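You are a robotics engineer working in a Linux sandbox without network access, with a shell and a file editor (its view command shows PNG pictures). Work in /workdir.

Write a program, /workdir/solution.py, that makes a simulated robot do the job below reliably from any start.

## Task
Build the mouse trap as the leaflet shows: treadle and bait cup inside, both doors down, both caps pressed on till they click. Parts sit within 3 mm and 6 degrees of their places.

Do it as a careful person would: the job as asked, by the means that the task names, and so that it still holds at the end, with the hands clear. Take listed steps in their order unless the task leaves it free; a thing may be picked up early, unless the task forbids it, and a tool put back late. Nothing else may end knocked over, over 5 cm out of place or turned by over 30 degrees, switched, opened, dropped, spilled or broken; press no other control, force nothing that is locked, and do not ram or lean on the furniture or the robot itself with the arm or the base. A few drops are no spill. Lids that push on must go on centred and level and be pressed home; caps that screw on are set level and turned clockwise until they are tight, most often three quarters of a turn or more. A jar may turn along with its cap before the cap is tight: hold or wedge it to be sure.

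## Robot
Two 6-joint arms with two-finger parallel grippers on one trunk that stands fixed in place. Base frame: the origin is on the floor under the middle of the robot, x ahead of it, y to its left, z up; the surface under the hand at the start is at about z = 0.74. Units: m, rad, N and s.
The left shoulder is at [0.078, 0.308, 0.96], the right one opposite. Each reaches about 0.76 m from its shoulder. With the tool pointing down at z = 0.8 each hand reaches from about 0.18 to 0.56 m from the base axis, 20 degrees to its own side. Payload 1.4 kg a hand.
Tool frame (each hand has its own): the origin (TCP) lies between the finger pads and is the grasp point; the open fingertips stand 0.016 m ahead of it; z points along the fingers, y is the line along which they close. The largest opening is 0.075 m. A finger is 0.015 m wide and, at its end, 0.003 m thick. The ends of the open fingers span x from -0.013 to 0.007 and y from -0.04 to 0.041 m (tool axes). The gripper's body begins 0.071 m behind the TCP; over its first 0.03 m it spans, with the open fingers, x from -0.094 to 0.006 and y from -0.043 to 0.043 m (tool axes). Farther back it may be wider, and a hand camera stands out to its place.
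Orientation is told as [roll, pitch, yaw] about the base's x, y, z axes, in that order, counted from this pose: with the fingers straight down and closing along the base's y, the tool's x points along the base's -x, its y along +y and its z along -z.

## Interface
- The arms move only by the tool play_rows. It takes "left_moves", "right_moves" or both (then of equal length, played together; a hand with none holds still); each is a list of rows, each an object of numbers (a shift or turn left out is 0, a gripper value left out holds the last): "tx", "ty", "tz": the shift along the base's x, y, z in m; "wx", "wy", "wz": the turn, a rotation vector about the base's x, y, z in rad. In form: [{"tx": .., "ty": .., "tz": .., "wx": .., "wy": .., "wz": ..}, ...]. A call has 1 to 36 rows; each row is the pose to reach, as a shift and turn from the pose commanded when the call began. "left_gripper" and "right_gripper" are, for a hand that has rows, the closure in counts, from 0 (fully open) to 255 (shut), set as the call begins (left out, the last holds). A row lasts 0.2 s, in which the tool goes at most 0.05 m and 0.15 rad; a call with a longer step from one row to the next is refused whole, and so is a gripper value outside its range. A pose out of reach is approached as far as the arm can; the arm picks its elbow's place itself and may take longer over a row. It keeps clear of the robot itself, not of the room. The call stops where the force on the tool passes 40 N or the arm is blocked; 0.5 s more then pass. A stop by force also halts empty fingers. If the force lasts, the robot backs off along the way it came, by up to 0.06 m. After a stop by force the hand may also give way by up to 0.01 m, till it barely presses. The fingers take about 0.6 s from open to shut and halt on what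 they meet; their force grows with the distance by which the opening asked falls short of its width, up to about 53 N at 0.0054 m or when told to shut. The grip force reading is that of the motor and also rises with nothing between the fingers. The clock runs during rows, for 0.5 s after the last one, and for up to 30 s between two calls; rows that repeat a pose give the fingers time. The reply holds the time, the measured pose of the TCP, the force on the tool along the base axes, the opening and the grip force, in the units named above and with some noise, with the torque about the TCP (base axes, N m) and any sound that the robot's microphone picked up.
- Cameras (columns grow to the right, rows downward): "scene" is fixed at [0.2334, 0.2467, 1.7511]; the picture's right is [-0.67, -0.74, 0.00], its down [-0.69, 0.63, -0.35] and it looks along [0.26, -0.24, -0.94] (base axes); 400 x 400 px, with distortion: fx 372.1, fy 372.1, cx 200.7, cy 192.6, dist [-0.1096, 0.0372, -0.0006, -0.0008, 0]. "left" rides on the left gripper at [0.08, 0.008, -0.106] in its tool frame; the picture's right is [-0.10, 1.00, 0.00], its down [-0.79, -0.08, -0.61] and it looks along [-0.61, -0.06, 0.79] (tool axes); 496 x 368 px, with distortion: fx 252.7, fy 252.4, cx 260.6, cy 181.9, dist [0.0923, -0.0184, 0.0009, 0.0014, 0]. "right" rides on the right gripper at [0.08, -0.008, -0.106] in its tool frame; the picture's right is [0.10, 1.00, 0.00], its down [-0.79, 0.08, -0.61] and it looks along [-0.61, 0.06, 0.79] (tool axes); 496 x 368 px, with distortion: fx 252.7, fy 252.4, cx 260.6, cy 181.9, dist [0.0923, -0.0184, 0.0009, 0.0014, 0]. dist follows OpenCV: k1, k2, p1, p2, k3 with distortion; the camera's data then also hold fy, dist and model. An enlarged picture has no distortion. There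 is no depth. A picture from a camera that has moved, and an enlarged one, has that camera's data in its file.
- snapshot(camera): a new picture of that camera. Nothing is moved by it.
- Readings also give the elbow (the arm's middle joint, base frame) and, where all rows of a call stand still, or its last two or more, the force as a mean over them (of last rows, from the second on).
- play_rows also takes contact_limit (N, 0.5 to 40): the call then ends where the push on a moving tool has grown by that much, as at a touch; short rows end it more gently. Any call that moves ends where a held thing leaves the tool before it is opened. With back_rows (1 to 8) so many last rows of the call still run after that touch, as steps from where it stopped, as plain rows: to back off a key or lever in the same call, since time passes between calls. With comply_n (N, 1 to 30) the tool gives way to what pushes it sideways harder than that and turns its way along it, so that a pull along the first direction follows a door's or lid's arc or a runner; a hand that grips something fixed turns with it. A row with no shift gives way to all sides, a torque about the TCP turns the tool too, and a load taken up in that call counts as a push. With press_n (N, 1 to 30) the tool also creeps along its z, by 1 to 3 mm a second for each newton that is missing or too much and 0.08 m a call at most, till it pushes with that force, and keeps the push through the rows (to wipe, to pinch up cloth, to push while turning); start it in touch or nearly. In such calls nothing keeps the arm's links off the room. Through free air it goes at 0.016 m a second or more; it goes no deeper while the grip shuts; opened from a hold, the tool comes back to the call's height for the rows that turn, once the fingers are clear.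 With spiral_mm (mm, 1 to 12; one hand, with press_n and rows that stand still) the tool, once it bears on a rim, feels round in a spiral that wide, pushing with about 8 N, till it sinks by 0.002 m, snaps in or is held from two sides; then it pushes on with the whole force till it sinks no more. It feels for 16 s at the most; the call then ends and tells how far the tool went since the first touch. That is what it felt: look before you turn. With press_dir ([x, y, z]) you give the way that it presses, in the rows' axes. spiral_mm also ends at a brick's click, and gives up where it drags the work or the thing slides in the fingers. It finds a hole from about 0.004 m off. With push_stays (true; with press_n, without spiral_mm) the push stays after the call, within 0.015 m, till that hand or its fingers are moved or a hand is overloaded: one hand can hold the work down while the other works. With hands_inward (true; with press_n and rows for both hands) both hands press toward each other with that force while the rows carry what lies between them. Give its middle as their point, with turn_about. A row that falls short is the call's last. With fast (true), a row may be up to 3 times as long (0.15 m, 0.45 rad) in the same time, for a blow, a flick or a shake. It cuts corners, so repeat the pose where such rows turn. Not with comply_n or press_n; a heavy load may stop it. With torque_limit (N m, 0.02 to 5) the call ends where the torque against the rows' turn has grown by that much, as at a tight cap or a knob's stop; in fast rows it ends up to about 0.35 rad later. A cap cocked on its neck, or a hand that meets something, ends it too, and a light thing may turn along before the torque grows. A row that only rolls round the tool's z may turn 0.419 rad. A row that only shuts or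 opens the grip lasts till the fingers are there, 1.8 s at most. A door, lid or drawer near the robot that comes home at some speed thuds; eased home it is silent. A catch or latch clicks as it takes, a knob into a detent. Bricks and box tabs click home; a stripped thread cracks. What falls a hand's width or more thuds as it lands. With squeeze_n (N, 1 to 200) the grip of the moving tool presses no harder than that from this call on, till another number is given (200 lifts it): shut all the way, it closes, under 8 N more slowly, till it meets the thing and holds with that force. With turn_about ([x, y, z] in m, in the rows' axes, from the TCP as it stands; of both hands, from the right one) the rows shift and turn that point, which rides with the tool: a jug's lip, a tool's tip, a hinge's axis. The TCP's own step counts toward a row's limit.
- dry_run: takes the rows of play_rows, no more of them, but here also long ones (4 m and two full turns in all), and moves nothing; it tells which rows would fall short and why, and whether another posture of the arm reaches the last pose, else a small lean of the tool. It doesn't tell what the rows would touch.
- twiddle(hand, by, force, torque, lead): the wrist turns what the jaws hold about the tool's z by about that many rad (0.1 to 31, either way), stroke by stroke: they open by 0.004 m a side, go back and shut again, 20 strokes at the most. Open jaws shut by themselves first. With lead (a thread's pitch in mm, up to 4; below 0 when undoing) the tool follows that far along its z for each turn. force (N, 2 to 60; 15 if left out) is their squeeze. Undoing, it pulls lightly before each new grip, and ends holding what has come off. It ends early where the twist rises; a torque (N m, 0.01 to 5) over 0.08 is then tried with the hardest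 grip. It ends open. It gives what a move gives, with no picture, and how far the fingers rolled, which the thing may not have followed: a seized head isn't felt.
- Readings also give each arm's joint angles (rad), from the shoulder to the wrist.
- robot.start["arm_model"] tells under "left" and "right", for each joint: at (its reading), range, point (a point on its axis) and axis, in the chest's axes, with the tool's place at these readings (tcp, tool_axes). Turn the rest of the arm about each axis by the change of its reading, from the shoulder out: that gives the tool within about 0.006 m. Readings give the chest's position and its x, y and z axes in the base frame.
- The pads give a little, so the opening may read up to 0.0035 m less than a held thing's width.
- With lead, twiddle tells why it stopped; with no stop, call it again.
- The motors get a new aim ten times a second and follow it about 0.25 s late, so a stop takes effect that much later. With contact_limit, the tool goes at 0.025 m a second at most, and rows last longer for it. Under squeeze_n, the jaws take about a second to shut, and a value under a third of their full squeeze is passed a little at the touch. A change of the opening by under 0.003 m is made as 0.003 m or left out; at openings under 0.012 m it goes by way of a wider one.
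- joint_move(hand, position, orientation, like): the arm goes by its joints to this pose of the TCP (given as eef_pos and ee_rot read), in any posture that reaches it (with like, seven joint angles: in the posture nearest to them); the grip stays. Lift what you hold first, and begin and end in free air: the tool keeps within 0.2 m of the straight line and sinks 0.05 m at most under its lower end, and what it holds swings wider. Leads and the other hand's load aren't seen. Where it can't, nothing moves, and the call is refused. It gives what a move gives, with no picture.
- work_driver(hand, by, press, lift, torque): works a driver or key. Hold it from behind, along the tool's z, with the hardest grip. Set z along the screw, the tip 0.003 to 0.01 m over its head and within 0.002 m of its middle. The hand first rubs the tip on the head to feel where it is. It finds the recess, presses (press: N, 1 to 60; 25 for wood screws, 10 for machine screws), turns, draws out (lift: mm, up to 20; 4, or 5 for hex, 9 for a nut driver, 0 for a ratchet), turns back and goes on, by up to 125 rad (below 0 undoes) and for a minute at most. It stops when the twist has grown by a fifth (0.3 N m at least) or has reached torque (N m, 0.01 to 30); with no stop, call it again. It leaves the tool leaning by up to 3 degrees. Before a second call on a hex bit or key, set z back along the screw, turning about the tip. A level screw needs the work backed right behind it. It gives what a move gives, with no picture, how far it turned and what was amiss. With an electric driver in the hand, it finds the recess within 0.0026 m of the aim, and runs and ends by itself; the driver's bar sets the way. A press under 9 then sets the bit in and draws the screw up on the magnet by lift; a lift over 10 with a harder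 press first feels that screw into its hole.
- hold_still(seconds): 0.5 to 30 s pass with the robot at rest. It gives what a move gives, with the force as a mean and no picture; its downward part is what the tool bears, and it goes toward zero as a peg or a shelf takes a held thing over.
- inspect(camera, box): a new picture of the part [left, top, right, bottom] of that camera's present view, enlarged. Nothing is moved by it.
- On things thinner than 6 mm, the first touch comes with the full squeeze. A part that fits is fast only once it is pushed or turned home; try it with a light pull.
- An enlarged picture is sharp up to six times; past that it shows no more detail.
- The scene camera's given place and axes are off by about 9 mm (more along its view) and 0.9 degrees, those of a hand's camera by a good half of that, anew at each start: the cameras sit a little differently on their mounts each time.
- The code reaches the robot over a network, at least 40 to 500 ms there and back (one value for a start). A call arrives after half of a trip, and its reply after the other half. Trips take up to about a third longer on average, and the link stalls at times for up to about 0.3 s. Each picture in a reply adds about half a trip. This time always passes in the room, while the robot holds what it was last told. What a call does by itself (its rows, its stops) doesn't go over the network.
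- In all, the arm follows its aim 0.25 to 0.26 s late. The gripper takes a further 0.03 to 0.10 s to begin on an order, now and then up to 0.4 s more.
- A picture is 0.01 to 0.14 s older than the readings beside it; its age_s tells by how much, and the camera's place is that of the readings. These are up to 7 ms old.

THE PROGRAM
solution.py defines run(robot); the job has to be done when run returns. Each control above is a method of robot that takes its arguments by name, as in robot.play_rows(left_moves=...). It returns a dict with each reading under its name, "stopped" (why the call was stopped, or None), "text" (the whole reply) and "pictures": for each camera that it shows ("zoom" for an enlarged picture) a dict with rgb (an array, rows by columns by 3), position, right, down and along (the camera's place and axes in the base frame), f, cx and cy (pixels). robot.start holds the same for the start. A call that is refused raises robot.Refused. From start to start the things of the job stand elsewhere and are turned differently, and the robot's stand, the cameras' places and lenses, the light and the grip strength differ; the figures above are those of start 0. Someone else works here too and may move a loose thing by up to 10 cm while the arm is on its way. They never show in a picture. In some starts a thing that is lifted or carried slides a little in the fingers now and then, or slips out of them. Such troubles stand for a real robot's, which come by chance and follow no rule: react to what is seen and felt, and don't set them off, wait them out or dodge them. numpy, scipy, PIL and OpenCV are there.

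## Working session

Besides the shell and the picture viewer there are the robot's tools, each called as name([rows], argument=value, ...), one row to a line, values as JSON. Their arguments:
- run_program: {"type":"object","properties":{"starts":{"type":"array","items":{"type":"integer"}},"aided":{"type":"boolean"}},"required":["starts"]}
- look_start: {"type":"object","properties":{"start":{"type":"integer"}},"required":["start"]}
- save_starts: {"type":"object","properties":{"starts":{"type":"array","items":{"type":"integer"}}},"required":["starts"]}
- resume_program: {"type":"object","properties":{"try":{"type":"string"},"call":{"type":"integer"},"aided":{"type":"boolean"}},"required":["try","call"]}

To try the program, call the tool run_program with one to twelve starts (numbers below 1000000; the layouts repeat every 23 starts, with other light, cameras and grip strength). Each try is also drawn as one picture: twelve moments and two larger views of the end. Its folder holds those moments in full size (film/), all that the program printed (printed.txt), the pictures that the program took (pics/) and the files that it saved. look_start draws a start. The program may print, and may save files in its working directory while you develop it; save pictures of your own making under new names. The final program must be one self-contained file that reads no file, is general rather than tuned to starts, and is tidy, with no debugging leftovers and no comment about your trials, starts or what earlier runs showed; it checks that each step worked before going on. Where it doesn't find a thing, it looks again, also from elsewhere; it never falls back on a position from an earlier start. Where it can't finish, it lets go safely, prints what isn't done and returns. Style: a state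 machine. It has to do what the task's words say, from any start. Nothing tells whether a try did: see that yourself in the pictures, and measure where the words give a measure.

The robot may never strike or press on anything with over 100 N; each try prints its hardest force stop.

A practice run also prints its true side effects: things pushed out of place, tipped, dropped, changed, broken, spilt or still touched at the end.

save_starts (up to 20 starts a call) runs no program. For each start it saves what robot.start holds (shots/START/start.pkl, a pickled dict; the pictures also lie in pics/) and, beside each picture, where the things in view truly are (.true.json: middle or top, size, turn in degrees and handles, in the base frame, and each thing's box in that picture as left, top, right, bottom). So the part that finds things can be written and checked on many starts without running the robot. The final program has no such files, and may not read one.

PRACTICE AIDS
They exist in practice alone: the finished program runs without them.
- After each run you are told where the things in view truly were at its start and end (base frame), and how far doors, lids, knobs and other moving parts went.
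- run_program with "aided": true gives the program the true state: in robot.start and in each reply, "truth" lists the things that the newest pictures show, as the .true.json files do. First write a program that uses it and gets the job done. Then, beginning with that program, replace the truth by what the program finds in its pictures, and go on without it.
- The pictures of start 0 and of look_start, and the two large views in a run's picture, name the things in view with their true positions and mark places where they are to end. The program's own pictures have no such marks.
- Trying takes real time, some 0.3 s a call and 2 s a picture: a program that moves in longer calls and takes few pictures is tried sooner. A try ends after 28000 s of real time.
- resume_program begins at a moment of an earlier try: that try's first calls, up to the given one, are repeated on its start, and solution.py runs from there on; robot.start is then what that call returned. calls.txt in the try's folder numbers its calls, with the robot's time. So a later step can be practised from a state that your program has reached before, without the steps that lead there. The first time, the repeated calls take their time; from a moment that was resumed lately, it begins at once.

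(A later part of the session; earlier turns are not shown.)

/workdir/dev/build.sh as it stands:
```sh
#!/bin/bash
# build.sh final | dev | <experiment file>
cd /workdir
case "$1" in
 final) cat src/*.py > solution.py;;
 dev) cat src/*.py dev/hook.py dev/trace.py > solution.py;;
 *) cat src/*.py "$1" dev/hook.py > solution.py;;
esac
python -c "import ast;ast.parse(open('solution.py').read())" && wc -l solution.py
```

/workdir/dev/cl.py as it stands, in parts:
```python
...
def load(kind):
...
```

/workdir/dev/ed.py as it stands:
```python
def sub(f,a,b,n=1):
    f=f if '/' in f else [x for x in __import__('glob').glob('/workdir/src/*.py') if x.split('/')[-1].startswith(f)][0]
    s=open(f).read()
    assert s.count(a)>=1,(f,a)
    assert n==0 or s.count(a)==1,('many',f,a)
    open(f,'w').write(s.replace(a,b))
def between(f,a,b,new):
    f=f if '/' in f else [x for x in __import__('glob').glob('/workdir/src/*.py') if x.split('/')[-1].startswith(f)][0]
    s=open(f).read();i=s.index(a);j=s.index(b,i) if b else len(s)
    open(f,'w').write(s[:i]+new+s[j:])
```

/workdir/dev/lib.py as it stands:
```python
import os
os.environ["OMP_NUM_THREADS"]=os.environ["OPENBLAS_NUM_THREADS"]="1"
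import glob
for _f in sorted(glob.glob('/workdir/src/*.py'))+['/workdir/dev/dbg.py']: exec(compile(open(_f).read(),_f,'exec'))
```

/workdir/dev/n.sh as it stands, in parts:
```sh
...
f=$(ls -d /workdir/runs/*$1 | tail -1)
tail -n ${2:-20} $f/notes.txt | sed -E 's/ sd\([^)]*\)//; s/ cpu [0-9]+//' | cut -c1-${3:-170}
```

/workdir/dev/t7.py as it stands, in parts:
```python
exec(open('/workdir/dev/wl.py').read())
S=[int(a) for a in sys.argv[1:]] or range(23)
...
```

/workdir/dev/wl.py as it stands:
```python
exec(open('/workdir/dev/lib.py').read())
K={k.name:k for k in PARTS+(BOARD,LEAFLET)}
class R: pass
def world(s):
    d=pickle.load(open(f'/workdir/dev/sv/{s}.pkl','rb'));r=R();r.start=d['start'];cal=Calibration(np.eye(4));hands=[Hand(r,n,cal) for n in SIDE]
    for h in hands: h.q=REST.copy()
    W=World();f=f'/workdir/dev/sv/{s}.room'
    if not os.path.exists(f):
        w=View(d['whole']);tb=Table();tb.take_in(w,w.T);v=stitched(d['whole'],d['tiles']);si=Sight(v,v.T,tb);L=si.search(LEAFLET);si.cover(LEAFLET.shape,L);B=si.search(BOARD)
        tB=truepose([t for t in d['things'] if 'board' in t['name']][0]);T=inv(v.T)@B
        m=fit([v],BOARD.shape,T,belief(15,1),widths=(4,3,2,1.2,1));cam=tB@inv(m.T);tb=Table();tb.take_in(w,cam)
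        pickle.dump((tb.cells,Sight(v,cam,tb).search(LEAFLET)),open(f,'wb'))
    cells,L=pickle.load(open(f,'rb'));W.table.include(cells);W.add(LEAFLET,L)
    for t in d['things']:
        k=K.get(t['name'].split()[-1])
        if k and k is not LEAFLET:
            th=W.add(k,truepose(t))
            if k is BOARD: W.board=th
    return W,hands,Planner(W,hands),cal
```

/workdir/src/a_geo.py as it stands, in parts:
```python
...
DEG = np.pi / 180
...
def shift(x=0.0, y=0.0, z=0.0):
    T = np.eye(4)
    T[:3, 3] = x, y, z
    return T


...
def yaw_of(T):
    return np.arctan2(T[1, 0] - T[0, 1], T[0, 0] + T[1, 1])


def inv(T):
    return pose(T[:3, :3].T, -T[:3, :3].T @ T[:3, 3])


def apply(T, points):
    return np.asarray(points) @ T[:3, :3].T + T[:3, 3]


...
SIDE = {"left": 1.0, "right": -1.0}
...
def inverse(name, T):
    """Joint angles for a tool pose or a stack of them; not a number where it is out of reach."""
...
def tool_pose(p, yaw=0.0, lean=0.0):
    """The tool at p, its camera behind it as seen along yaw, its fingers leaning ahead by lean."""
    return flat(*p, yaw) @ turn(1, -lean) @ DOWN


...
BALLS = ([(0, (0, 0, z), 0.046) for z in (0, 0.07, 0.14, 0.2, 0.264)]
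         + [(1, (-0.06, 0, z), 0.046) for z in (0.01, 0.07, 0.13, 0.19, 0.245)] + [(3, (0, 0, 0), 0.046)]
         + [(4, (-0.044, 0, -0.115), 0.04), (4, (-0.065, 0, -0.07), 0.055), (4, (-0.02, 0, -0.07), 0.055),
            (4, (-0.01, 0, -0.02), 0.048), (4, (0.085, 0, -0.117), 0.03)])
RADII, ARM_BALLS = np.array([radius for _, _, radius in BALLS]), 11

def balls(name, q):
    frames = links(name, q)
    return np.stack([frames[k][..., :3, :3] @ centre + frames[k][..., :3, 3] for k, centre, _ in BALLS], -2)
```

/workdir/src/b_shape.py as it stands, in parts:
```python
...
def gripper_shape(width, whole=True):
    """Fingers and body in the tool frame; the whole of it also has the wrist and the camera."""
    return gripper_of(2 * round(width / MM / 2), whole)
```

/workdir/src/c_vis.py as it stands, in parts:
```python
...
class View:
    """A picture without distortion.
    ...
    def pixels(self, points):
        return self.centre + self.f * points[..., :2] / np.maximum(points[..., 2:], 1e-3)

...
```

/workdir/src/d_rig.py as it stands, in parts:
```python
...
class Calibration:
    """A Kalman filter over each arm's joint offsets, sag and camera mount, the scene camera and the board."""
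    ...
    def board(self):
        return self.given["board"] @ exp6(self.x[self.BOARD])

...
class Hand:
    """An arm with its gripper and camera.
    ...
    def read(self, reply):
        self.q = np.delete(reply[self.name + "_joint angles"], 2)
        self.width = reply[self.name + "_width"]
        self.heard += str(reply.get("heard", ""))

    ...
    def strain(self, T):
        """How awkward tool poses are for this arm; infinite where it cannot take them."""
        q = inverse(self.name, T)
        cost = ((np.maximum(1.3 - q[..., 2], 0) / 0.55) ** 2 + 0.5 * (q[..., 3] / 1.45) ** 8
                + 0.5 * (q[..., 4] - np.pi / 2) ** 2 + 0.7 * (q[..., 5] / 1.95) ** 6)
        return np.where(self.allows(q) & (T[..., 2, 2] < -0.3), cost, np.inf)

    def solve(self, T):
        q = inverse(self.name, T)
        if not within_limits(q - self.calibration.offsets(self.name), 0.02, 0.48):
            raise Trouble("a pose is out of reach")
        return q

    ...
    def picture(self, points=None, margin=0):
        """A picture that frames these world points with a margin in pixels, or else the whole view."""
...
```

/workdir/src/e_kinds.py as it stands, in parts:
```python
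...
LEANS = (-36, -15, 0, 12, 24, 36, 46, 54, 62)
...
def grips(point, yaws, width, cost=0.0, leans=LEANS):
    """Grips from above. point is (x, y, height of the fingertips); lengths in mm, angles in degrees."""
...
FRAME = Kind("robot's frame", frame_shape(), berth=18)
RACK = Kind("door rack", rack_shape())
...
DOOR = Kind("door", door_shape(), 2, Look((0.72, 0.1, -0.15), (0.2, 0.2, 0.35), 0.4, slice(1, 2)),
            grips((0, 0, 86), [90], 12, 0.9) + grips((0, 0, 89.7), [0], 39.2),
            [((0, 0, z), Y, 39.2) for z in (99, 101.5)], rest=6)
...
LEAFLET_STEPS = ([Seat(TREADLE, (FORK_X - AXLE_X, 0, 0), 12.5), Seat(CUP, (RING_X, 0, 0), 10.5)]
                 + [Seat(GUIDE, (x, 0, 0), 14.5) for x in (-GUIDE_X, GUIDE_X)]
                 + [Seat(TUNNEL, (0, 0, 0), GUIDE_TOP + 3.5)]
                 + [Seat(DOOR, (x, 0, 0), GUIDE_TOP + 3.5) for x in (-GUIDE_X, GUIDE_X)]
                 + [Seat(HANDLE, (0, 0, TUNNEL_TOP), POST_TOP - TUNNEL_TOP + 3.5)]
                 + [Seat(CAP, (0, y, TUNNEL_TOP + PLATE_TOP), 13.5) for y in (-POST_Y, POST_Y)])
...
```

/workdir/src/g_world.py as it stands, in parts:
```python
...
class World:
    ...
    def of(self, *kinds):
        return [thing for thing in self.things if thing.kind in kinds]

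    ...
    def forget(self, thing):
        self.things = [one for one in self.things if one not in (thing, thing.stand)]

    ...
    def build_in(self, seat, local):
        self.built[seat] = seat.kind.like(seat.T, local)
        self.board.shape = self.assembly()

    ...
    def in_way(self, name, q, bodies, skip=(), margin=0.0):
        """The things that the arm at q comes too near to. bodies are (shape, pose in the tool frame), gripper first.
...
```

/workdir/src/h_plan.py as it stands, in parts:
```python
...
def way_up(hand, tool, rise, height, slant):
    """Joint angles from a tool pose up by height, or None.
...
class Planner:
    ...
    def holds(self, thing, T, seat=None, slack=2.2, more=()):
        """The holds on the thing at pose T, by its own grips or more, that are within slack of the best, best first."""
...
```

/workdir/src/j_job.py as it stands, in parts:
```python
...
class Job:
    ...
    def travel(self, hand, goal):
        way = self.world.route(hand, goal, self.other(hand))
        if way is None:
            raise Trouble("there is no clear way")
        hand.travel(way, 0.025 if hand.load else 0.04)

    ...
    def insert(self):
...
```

View /workdir/runs/019_start50/film.png

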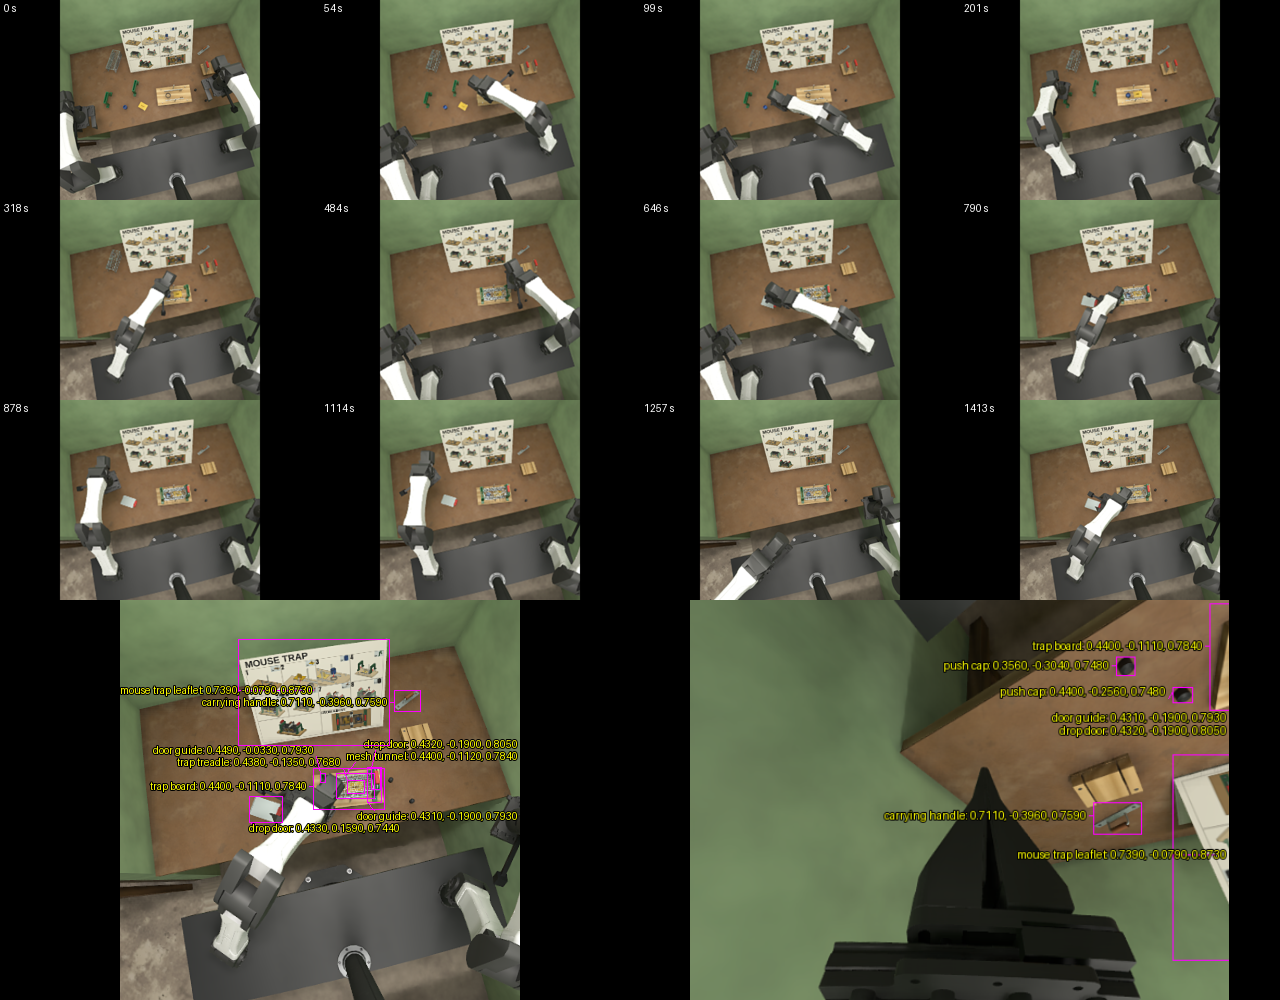

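```bash
cd /workdir; sed -n '342,358p;374,440p' runs/019_start50/notes.txt | sed -E 's/ sd\([^)]*\)//; s/ cpu [0-9]+//' | cut -c1-190; cat dev/ov.py
```

```text
[496 577s] MOVE door right lean 50 w39 cost 0.5 0.5 [ 0.5019 -0.3486] -> [0.475  0.2432]
[496 577s] APPROACH
[497 611s]  grip 49.2 -> 49.5
[499 615s]  loose #137 q0.81 n145 d(-1.12 -1.96 2.60 | -0.55 0.39 -2.60)  truth[-4.   2.7  1.4] yaw1
[499 615s] GRASP
[500 618s]  settle (0.21 -0.26 1.31 | 0.33 -0.35 0.26) looks 0
[501 618s]  loose #138 q0.74 n144 d(-1.13 -0.31 -0.65 | -0.00 -0.11 -0.05)  truth[-3.6  2.2 -0.4] yaw1
[502 620s]  settle (-0.91 -0.08 -0.87 | -0.23 0.42 0.05) looks 1
[503 620s]  loose #139 q0.75 n144 d(-1.33 0.23 -0.66 | 0.00 0.04 -0.16)  truth[-3.   2.2 -0.6] yaw1
[513 630s]  descend 0.0 (-0.44 0.05 0.01 | -0.05 0.06 -0.08) lags [-1.0, 0.3, 2.2, 0.4, 0.4, 0.3, -0.5, 0.0] F [-0.2, 0.5, 1.0]
[514 632s]  grip 0.0 -> 38.7
[514 632s] LIFT
[516 636s]  held #140 q0.75 n70 d(-0.09 1.06 -0.07 | 0.64 0.04 0.26) w38.7  truth[-2.3  3.9  0.4] yaw-34
[516 636s] CARRY
[518 641s]  held #141 q0.75 n70 d(-0.13 0.10 -0.12 | 0.08 0.02 -0.06) w38.7  truth[-13.1   3.8   1.2] yaw-9
[518 641s] SET_DOWN
[519 642s] STOP stopped in row 4 (right hand): the held thing left the tool; the commanded pose is now the measured one
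[573 684s] MOVE door left lean 48 w39 cost 0.9 0.9 [0.4706 0.2316] -> seat
[573 684s] APPROACH
[574 718s]  grip 49.2 -> 49.5
[576 724s]  loose #146 q0.86 n134 d(0.85 4.27 4.34 | -0.29 0.90 -1.57)  truth[-9.1  2.   1.8] yaw0
[576 724s] GRASP
[577 728s]  settle (-0.73 -0.06 0.34 | -0.26 0.68 0.13) looks 0
[578 728s]  loose #147 q0.82 n130 d(1.15 -0.90 -1.36 | -0.28 -0.06 -0.43)  truth[-9.   3.4  0.1] yaw-0
[579 729s]  settle (0.07 -0.40 -0.12 | -0.04 0.04 0.03) looks 1
[580 729s]  loose #148 q0.80 n130 d(1.94 0.18 -0.02 | -0.00 -0.17 0.38)  truth[-8.9  3.2 -0.2] yaw0
[589 738s] EXTRA {'the left forearm leant on something, up to 8 N': ''}
[590 739s] EXTRA {'the left forearm leant on something, up to 13 N': ''}
[590 739s]  descend 4.3 (6.01 -5.30 4.33 | -1.62 -0.51 -0.94) lags [1.0, 1.4, 0.8, -0.1, 0.8, 1.0, 2.3, 4.3] F [-1.0, 0.3, 2.9]
[590 739s] TROUBLE the fingers do not get down to the door
[590 739s] RECOVER
[591 741s] EXTRA {'the left forearm leant on something, up to 12 N': ''}
[592 745s] FIND_BOARD
[604 750s]  scene board  truth[-4.5  4.  -0.1] yaw1
[607 760s]  board #149 q0.76 n745 d(0.96 2.55 -1.00 | 0.23 0.18 0.36)  truth[-6.7  5.3 -1. ] yaw1
[607 760s] VERIFY
[607 760s] PLAN
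[607 760s] MOVE door left lean 61 w39 cost 1.0 1.2 [0.4719 0.227 ] -> seat
[607 760s] APPROACH
[609 768s]  grip 49.2 -> 49.5
[611 773s]  loose #150 q0.83 n121 d(-0.62 1.38 -1.48 | -4.13 0.06 0.86)  truth[-7.7  3.1  2. ] yaw1
[611 773s] GRASP
[612 776s]  settle (-0.50 -1.24 0.89 | -0.15 0.38 -0.07) looks 0
[613 776s]  loose #151 q0.88 n96 d(0.07 -0.45 0.54 | -0.00 0.56 -0.31)  truth[-8.4  2.8  1.2] yaw1
[614 778s]  settle (0.09 1.13 0.92 | 0.08 -0.13 -0.24) looks 1
[615 778s]  loose #152 q0.87 n96 d(-0.44 -0.13 -0.59 | -0.07 -0.11 -0.30)  truth[-8.2  3.4  1.5] yaw0
[625 788s]  descend -0.4 (0.03 -0.61 -0.40 | -0.10 0.02 0.14) lags [-0.9, -0.7, 0.0, -0.9, -0.4, -0.3, -0.9, -0.4] F [-0.9, -0.7, 2.6]
[626 790s]  grip 0.0 -> 38.7
[626 790s] LIFT
[628 794s]  held #153 q0.87 n80 d(0.76 -1.02 0.02 | -0.62 0.04 -0.04) w38.7  truth[-8.3  3.1  1.5] yaw1
[628 794s] CARRY
[630 799s]  board #154 q0.00 n0 d(0.00 0.00 0.00 | 0.00 0.00 0.00) FAIL
[630 799s] TROUBLE the board is not seen
[630 799s] RECOVER
[630 799s] FIND_BOARD
[642 805s]  scene board  truth[-5.6  5.6 -0.1] yaw1
[642 805s] REROUTE
[643 805s]  held #155 q0.85 n80 d(0.04 0.12 -0.06 | 0.08 0.04 0.03) w38.7  truth[-8.5  1.4  4.5] yaw1
[643 805s] CARRY
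[645 812s]  board #156 q0.00 n0 d(0.00 0.00 0.00 | 0.00 0.00 0.00) FAIL
[645 812s] TROUBLE the board is not seen
[645 812s] RECOVER
[647 814s] FIND_BOARD
[658 818s]  scene board  truth[-5.6  5.6 -0.1] yaw1
[658 818s] REROUTE
[659 818s]  held #157 q0.84 n80 d(-0.01 0.19 -0.11 | 0.12 0.06 0.06) w38.7  truth[-8.7  0.7  4.2] yaw1
[659 818s] CARRY
[661 825s]  board #158 q0.00 n0 d(0.00 0.00 0.00 | 0.00 0.00 0.00) FAIL
[661 825s] TROUBLE the board is not seen
[661 825s] RECOVER
[663 827s] FIND_BOARD
[674 831s]  scene board  truth[-5.6  5.6 -0.1] yaw1
[674 831s] REROUTE
[675 831s]  held #159 q0.83 n80 d(-0.12 0.30 -0.16 | 0.19 0.09 0.02) w38.7  truth[-8.5  0.9  4.6] yaw1
[675 831s] CARRY
[677 838s]  held #160 q0.86 n80 d(-0.24 0.27 -0.12 | 0.14 0.09 -0.06) w38.7  truth[-7.6  4.7  0.7] yaw0
[677 838s] SET_DOWN
[678 841s]  settle (-0.93 -0.04 1.39 | -0.33 0.29 -0.02) looks 0
[679 841s]  held #161 q0.86 n80 d(-0.24 0.31 -0.11 | 0.16 0.09 -0.04) w38.7  truth[-7.7  3.2  1.2] yaw-3
[691 853s]  descend 9.6 (2.18 0.95 9.59 | -0.05 1.37 0.26) lags [0.6, -0.6, -0.2, 0.0, 0.7, -0.5, 1.0, 5.1] F [-1.6, -0.1, 5.7]
[691 853s] RELEASE
[692 854s]  forget door
[693 856s]  grip 49.2 -> 48.8
[694 860s] PLAN
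import sys,cv2,glob,numpy as np
run=glob.glob('/workdir/runs/*'+sys.argv[1])[-1] if not sys.argv[1][0]=='/' else sys.argv[1]
run=sorted(glob.glob('/workdir/runs/*'+sys.argv[1]))[-1] if not sys.argv[1][0]=='/' else sys.argv[1]
ks=[]
for a in sys.argv[2:]:
    ks+=list(range(int(a.split('-')[0]),int(a.split('-')[-1])+1))
ims=[cv2.imread(f'{run}/ov/{k:03d}.jpg') for k in ks];ims=[cv2.resize(i,(496,369)) for i in ims if i is not None]
n=3 if len(ims)>4 else 2
if len(ims)<=2: ims=[cv2.resize(i,None,fx=1.5,fy=1.5,interpolation=cv2.INTER_CUBIC) for i in ims];n=len(ims)
while len(ims)%n: ims.append(ims[0]*0)
cv2.imwrite('/workdir/dev/o.png',np.vstack([np.hstack(ims[k:k+n]) for k in range(0,len(ims),n)]))
```

```bash
cd /workdir; python dev/ov.py 019_start50 148 152 153 154 155 156; python - <<'E'
exec(open('/workdir/dev/lib.py').read())
f=open('runs/019_start50/log.pks','rb');L=[]
while True:
    try: L.append(pickle.load(f))
    except EOFError: break
for n in (588,589,590,591,630,784,849,850,851):
    nm,k,r=L[n]
    q=np.delete(r['left_joint angles'],2)
    print(n,nm,q.round(2),np.round(r['left_eef_pos'],3),np.round(r['left_ee_rot'],2),r['left_elbow'])
    print(balls('left',q)[[4,5,6,7,8,9,10,11,12,13,15]].round(3).tolist())
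print(L[590][2]['text'])
E
```

```text
588 play_rows [ 0.77  0.91  1.66  0.68  2.18 -1.28] [0.424 0.13  0.765] [ 0.08  0.61 -2.05] [0.2249, 0.1409, 1.1218]
[[0.225, 0.142, 1.122], [0.265, 0.103, 1.146], [0.288, 0.08, 1.096], [0.312, 0.058, 1.045], [0.336, 0.035, 0.995], [0.357, 0.014, 0.949], [0.351, 0.02, 0.875], [0.368, 0.044, 0.834], [0.376, 0.05, 0.785], [0.393, 0.083, 0.811], [0.417, 0.137, 0.91]]
589 play_rows [ 0.77  0.92  1.65  0.66  2.18 -1.28] [0.426 0.127 0.762] [ 0.1   0.61 -2.04] [0.2251, 0.1402, 1.12]
[[0.225, 0.14, 1.12], [0.266, 0.101, 1.144], [0.289, 0.079, 1.094], [0.312, 0.056, 1.043], [0.336, 0.034, 0.993], [0.357, 0.013, 0.947], [0.352, 0.018, 0.873], [0.37, 0.041, 0.831], [0.378, 0.047, 0.782], [0.395, 0.08, 0.808], [0.418, 0.135, 0.907]]
590 play_rows [ 0.77  0.92  1.65  0.65  2.18 -1.28] [0.428 0.125 0.76 ] [ 0.11  0.61 -2.04] [0.226, 0.1401, 1.1192]
[[0.226, 0.14, 1.119], [0.266, 0.101, 1.143], [0.29, 0.078, 1.092], [0.313, 0.056, 1.042], [0.336, 0.034, 0.991], [0.357, 0.013, 0.945], [0.353, 0.017, 0.871], [0.371, 0.04, 0.829], [0.379, 0.046, 0.78], [0.396, 0.079, 0.806], [0.418, 0.134, 0.904]]
591 play_rows [ 0.76  0.92  1.64  0.64  2.18 -1.28] [0.43  0.124 0.761] [ 0.12  0.6  -2.03] [0.226, 0.1401, 1.1192]
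[[0.227, 0.14, 1.119], [0.267, 0.102, 1.143], [0.29, 0.079, 1.093], [0.314, 0.057, 1.042], [0.337, 0.034, 0.992], [0.359, 0.014, 0.945], [0.355, 0.017, 0.872], [0.373, 0.04, 0.83], [0.382, 0.045, 0.781], [0.398, 0.078, 0.806], [0.42, 0.134, 0.904]]Traceback (most recent call last):
  File "<stdin>", line 8, in <module>
KeyError: 'left_joint angles'
```

View /workdir/dev/o.png

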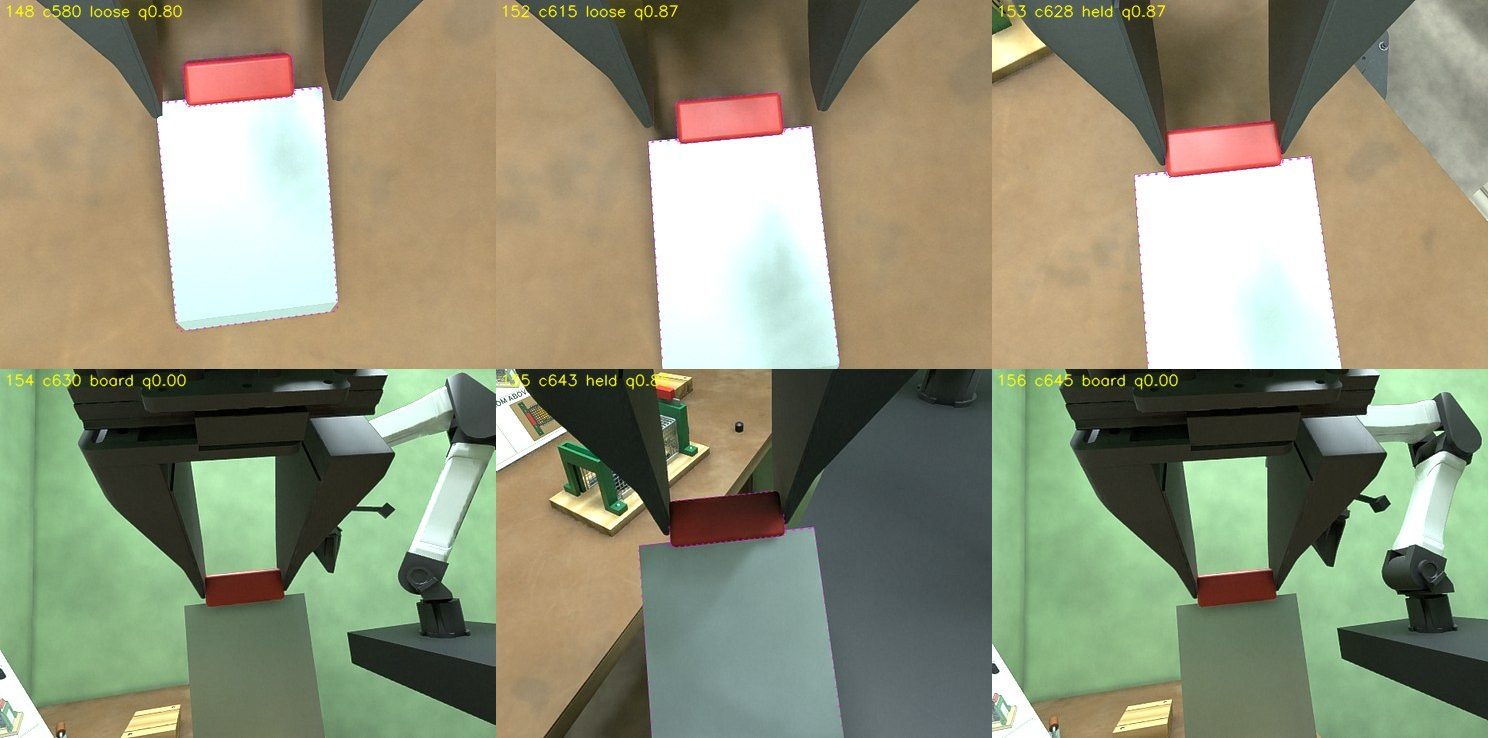

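```bash
cd /workdir; sed -n '585,593p' runs/019_start50/calls.txt | cut -c1-150; cat > dev/x_look.py <<'E'

def run(robot):
    cal = Calibration(np.eye(4))
    q = np.delete(robot.start["left_joint angles"], 2)
    whole = robot.snapshot(camera="scene")["pictures"]["scene"]
    v = View(whole); uv = v.pixels(apply(inv(v.T), np.array([0.39, 0.02, 0.82])))
    z = robot.inspect(camera="scene", box=[int(uv[0]-45), int(uv[1]-45), int(uv[0]+45), int(uv[1]+45)])["pictures"]["zoom"]
    cv2.imwrite('a.png', z['rgb'][:, :, ::-1])
    st = dict(robot.start); st['pictures'] = {n: robot.snapshot(camera=n)["pictures"][n] for n in SIDE}
    robot.start = st
    h = Hand(robot, 'right', cal)
    for k, T in enumerate([tool_pose((0.28, -0.22, 0.87), 1.1, 0.6), tool_pose((0.22, -0.12, 0.93), 0.8, 0.3)]):
        try:
            h.travel([h.solve(shift(z=0.08) @ T), h.solve(T)], 0.03)
            cv2.imwrite('b%d.png' % k, h.picture().rgb[::-1, ::-1, ::-1])
        except Exception as e: print(e)
E
dev/build.sh dev/x_look.py
```

```text
585 734.4 s play_rows
586 735.4 s play_rows
587 736.4 s play_rows
588 737.3 s play_rows
589 738.3 s play_rows
590 739.3 s play_rows
591 740.6 s play_rows
592 745.2 s play_rows
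593 748.5 s play_rows
2663 solution.py
```

resume_program(try="019_start50", call=590)

```text
start 50: the program ran to its end; ended at 747 s after 8 calls; force stops 0; side effects: mt door2 is still touched; mt guide2 is still touched; picture: runs/020_start50/film.png
truly, at the start (base frame, m): trap board middle [0.436, -0.109, 0.784], turned 84.0 degrees; trap treadle middle [0.411, 0.1, 0.754], turned 48.0 degrees; bait cup middle [0.427, 0.211, 0.752], turned 170.0 degrees; mesh tunnel middle [0.749, 0.229, 0.77], turned 153.0 degrees; carrying handle middle [0.711, -0.396, 0.759], turned 26.0 degrees; door guide middle [0.499, 0.306, 0.779], turned -113.0 degrees; drop door middle [0.56, -0.351, 0.797], turned -90.0 degrees; door guide middle [0.534, 0.121, 0.779], turned -113.0 degrees; push cap middle [0.44, -0.256, 0.748], turned -60.0 degrees; push cap middle [0.356, -0.304, 0.748], turned -29.0 degrees
truly, at the end (base frame, m): trap board middle [0.437, -0.11, 0.784], turned 84.0 degrees; trap treadle middle [0.435, -0.133, 0.768], turned 84.0 degrees; bait cup middle [0.442, -0.072, 0.766], turned 135.0 degrees; mesh tunnel middle [0.437, -0.111, 0.784], turned 84.0 degrees; carrying handle middle [0.711, -0.396, 0.759], turned 26.0 degrees; door guide middle [0.429, -0.189, 0.793], turned -96.0 degrees; drop door middle [0.429, -0.189, 0.805], turned -96.0 degrees; door guide middle [0.446, -0.033, 0.793], turned -96.0 degrees; drop door middle [0.458, 0.179, 0.744], turned -118.0 degrees; push cap middle [0.44, -0.256, 0.748], turned -60.0 degrees; mouse trap leaflet middle [0.739, -0.079, 0.873], turned -93.0 degrees
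calls 8 cpu 0
```

```bash
cd /workdir/runs/020_start50; python -c "
import cv2,numpy as np
a=[cv2.imread(n) for n in ('a.png','b0.png','b1.png')]
a=[cv2.resize(np.clip(i*1.4,0,255).astype('uint8'),None,fx=480/i.shape[0],fy=480/i.shape[0]) for i in a if i is not None]
cv2.imwrite('/workdir/dev/o.png',np.hstack(a))"
```

```text
(no output)
```

View /workdir/dev/o.png

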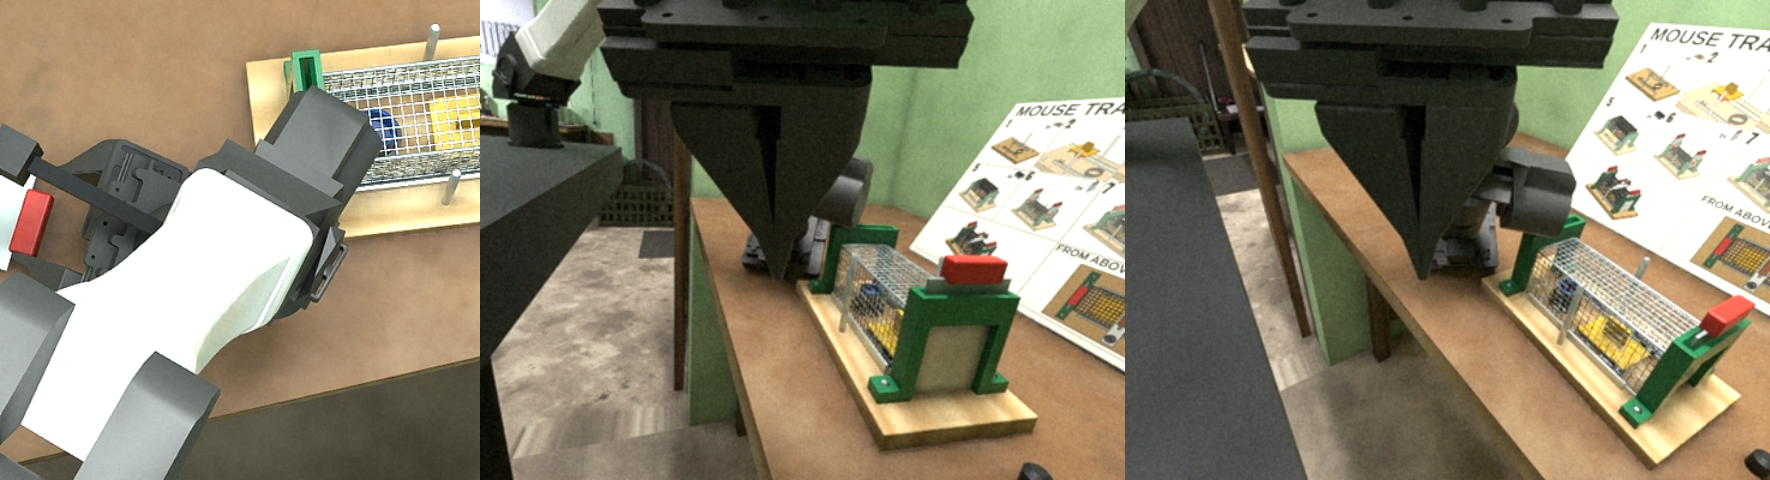

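```bash
cd /workdir; python - <<'E'
import sys;sys.path.insert(0,'dev')
from ed import *
sub('a_',"+ [(3, (0, 0, 0), 0.046)]\n         + [(4,","\n         + [(3, (0, 0, 0), 0.046), (3, (-0.065, 0, 0), 0.044)]\n         + [(4,")
sub('a_',"0.245)] \n","0.245)]\n")
sub('a_',"in BALLS]), 11","in BALLS]), 12")
E
cat > dev/t10.py <<'E'
exec(open('/workdir/dev/wl.py').read())
ims=[]
for s in map(int,sys.argv[1:]):
    W,hands,P,cal=world(s)
    im=np.full((500,750,3),255,np.uint8);px=lambda p:np.int32(np.c_[375-p[:,1]*500,480-p[:,0]*500])
    cv2.polylines(im,[px(W.table.cells)],True,(0,100,200))
    for t in W.things:
        for c in t.shape.corners: cv2.polylines(im,[cv2.convexHull(px(apply(t.T,c)))],True,(0,0,0))
        cv2.putText(im,t.kind.name[:3],tuple(px(t.T[None,:3,3])[0].tolist()),0,0.4,(0,0,255))
        if t.kind not in (RACK,FRAME): print(s,t.kind.name,t.T[:2,3].round(3),round(yaw_of(t.T)/DEG))
    ims.append(im)
cv2.imwrite('dev/o.png',np.hstack(ims))
E
python dev/t10.py 10 18 | tr '\n' ';'
```

```text
10 leaflet [ 0.63  -0.343] -135;10 board [ 0.422 -0.182] 20;10 treadle [ 0.295 -0.086] 25;10 cup [ 0.491 -0.011] -111;10 tunnel [ 0.603 -0.071] -6;10 handle [ 0.426 -0.362] 139;10 guide [0.653 0.074] -149;10 door [ 0.254 -0.397] -135;10 guide [0.536 0.071] -117;10 door [ 0.214 -0.436] -135;10 cap [ 0.175 -0.27 ] -105;10 cap [ 0.254 -0.14 ] -11;18 leaflet [ 0.659 -0.377] -134;18 board [ 0.576 -0.16 ] 58;18 treadle [ 0.449 -0.041] -75;18 cup [ 0.408 -0.392] 106;18 tunnel [ 0.738 -0.033] 101;18 handle [ 0.312 -0.279] 46;18 guide [0.611 0.054] -117;18 door [ 0.289 -0.432] -135;18 guide [0.52  0.008] -168;18 door [ 0.25  -0.472] -135;18 cap [ 0.398 -0.316] 49;18 cap [ 0.431 -0.152] 124;
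```

View /workdir/dev/o.png

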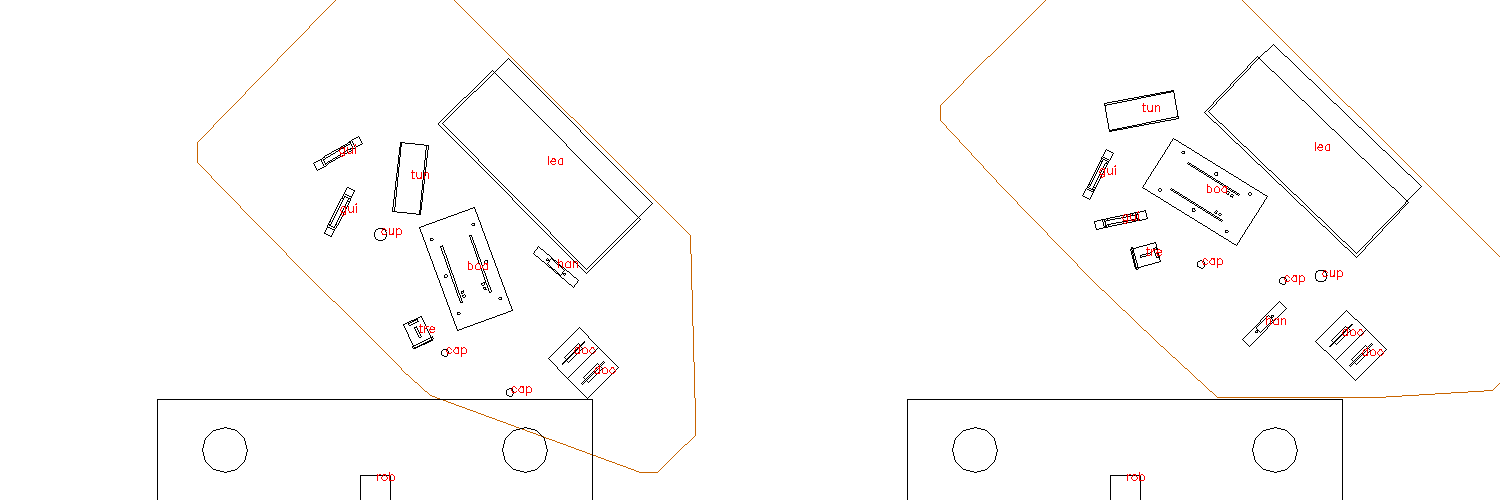

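```bash
cd /workdir; cat > dev/t11.py <<'E'
exec(open('/workdir/dev/wl.py').read())
W,hands,P,cal=world(10)
for seat in LEAFLET_STEPS[:5]:
    W.forget(W.of(seat.kind)[0]);W.build_in(seat,seat.T)
def show(hs):
    return [(h.hand.name[0],DOOR.grips.index(h.grip),round(h.cost,1)) for h in hs]
for d in W.of(DOOR): print(d.T[:2,3],show(P.holds(d,d.T,None,np.inf)))
for seat in LEAFLET_STEPS[5:7]: print('seat',show(P.holds(d,W.board.T@seat.T,seat,np.inf)))
h=hands[1]
for k,g in enumerate(DOOR.grips):
    for R in DOOR.turns:
        T=d.T@R@g.G;q=inverse('right',T)
        print(k,LEANS[k%9],q.round(2),h.strain(T).round(1),h.strain(shift(z=0.04)@T).round(1),[t.kind.name for t in W.in_way('right',q,[(gripper_shape(0.03 if k<9 else 0.058),np.eye(4))],[d])] if np.isfinite(q).all() else '', way_up(h,T,0.04,0.11,0) is not None)
E
python dev/t11.py
```

```text
[ 0.254 -0.397] [('r', 11, np.float64(0.1)), ('r', 10, np.float64(0.4)), ('r', 12, np.float64(0.5)), ('r', 3, np.float64(0.9)), ('r', 2, np.float64(1.0)), ('r', 4, np.float64(1.1)), ('r', 13, np.float64(1.1)), ('r', 1, np.float64(1.3)), ('r', 14, np.float64(2.1)), ('r', 15, np.float64(3.0))]
[ 0.214 -0.436] [('r', 3, np.float64(0.9)), ('r', 2, np.float64(1.0)), ('r', 1, np.float64(1.3))]
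seat [('r', 12, np.float64(0.0)), ('r', 13, np.float64(0.2)), ('r', 11, np.float64(0.2)), ('r', 14, np.float64(0.5)), ('r', 2, np.float64(1.2)), ('r', 3, np.float64(1.2)), ('r', 15, np.float64(1.4)), ('r', 1, np.float64(1.5)), ('r', 4, np.float64(1.6)), ('r', 16, np.float64(1.9)), ('l', 6, np.float64(2.5)), ('r', 0, np.float64(2.5)), ('r', 5, np.float64(2.6)), ('l', 7, np.float64(2.8)), ('l', 8, np.float64(3.5))]
seat [('r', 13, np.float64(0.2)), ('r', 14, np.float64(0.5)), ('r', 12, np.float64(1.1)), ('r', 15, np.float64(1.4)), ('r', 16, np.float64(1.9)), ('l', 7, np.float64(3.3)), ('l', 8, np.float64(3.6))]
0 -36 [-0.75  0.67  1.78  1.32  1.55  0.03] 0.2 inf [] False
0 -36 [-0.6  -1.14  3.16  0.5   1.68 -2.99] inf inf ["robot's frame"] False
1 -15 [-0.74  0.31  2.09  1.    1.56  0.04] 0.0 0.1 [] True
1 -15 [-0.68 -0.59  2.85  0.62  1.6  -3.04] inf inf ["robot's frame"] False
2 0 [-0.73  0.06  2.32  0.77  1.57  0.05] 0.0 0.0 [] True
2 0 [-0.71 -0.29  2.62  0.82  1.57 -3.06] inf inf ["robot's frame"] False
3 12 [-0.72 -0.16  2.5   0.59  1.58  0.06] 0.0 0.0 [] True
3 12 [-0.72 -0.08  2.43  1.    1.56 -3.08] inf inf ["robot's frame"] False
4 24 [-0.71 -0.39  2.68  0.43  1.6   0.07] 0.0 0.0 ["robot's frame"] True
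4 24 [-0.73  0.13  2.24  1.19  1.55 -3.09] inf inf [] False
5 36 [-0.69 -0.63  2.87  0.28  1.63  0.08] 0.0 0.0 ["robot's frame"] True
5 36 [-0.74  0.34  2.06  1.37  1.54 -3.1 ] inf inf [] False
6 46 [-0.67 -0.86  3.02  0.19  1.65  0.08] inf 0.0 ["robot's frame"] False
6 46 [-0.74  0.5   1.92  1.52  1.54 -3.11] inf inf [] False
7 54 [-0.64 -1.11  3.13  0.18  1.69  0.08] inf inf ["robot's frame"] False
7 54 [-0.75  0.64  1.8   1.64  1.54 -3.12] inf inf [] False
8 62 [-0.61 -1.53  3.23  0.36  1.73  0.08] inf inf ["robot's frame"] False
8 62 [-0.75  0.77  1.69  1.76  1.54 -3.12] inf inf [] False
9 -36 [-1.33  0.28  2.35  0.87  1.04  0.93] 0.2 0.2 ["robot's frame"] True
9 -36 [-0.16  0.34  2.27  0.94  2.07 -0.84] 0.1 0.2 [] True
10 -15 [-1.13  0.    2.44  0.79  1.32  1.22] 0.1 0.1 ["robot's frame"] True
10 -15 [-0.34  0.05  2.39  0.82  1.81 -1.11] 0.1 0.1 [] True
11 0 [-0.93 -0.11  2.46  0.79  1.57  1.43] 0.1 0.1 ["robot's frame"] True
11 0 [-0.52 -0.09  2.44  0.79  1.57 -1.31] 0.1 0.1 ["robot's frame"] True
12 12 [-0.75 -0.13  2.45  0.83  1.78  1.61] 0.2 0.3 ["robot's frame"] True
12 12 [-0.7  -0.14  2.46  0.8   1.36 -1.48] 0.2 0.2 ["robot's frame"] True
13 24 [-0.57 -0.08  2.42  0.9   1.98  1.81] 0.5 0.6 ["robot's frame"] True
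13 24 [-0.88 -0.11  2.44  0.85  1.15 -1.67] 0.4 0.4 ["robot's frame"] True
14 36 [-0.41  0.03  2.36  1.01  2.15  2.02] inf inf ["robot's frame"] False
14 36 [-1.05 -0.02  2.41  0.94  0.97 -1.89] 0.8 0.8 ["robot's frame"] True
15 46 [-0.3   0.17  2.3   1.12  2.26  2.22] inf inf [] False
15 46 [-1.17  0.11  2.36  1.04  0.84 -2.1 ] inf inf ["robot's frame"] False
16 54 [-0.22  0.3   2.24  1.23  2.33  2.39] inf inf [] False
16 54 [-1.25  0.24  2.31  1.15  0.76 -2.28] inf inf ["robot's frame"] False
17 62 [-0.16  0.44  2.18  1.35  2.37  2.56] inf inf [] False
17 62 [-1.32  0.38  2.26  1.27  0.71 -2.47] inf inf ["robot's frame"] False
```

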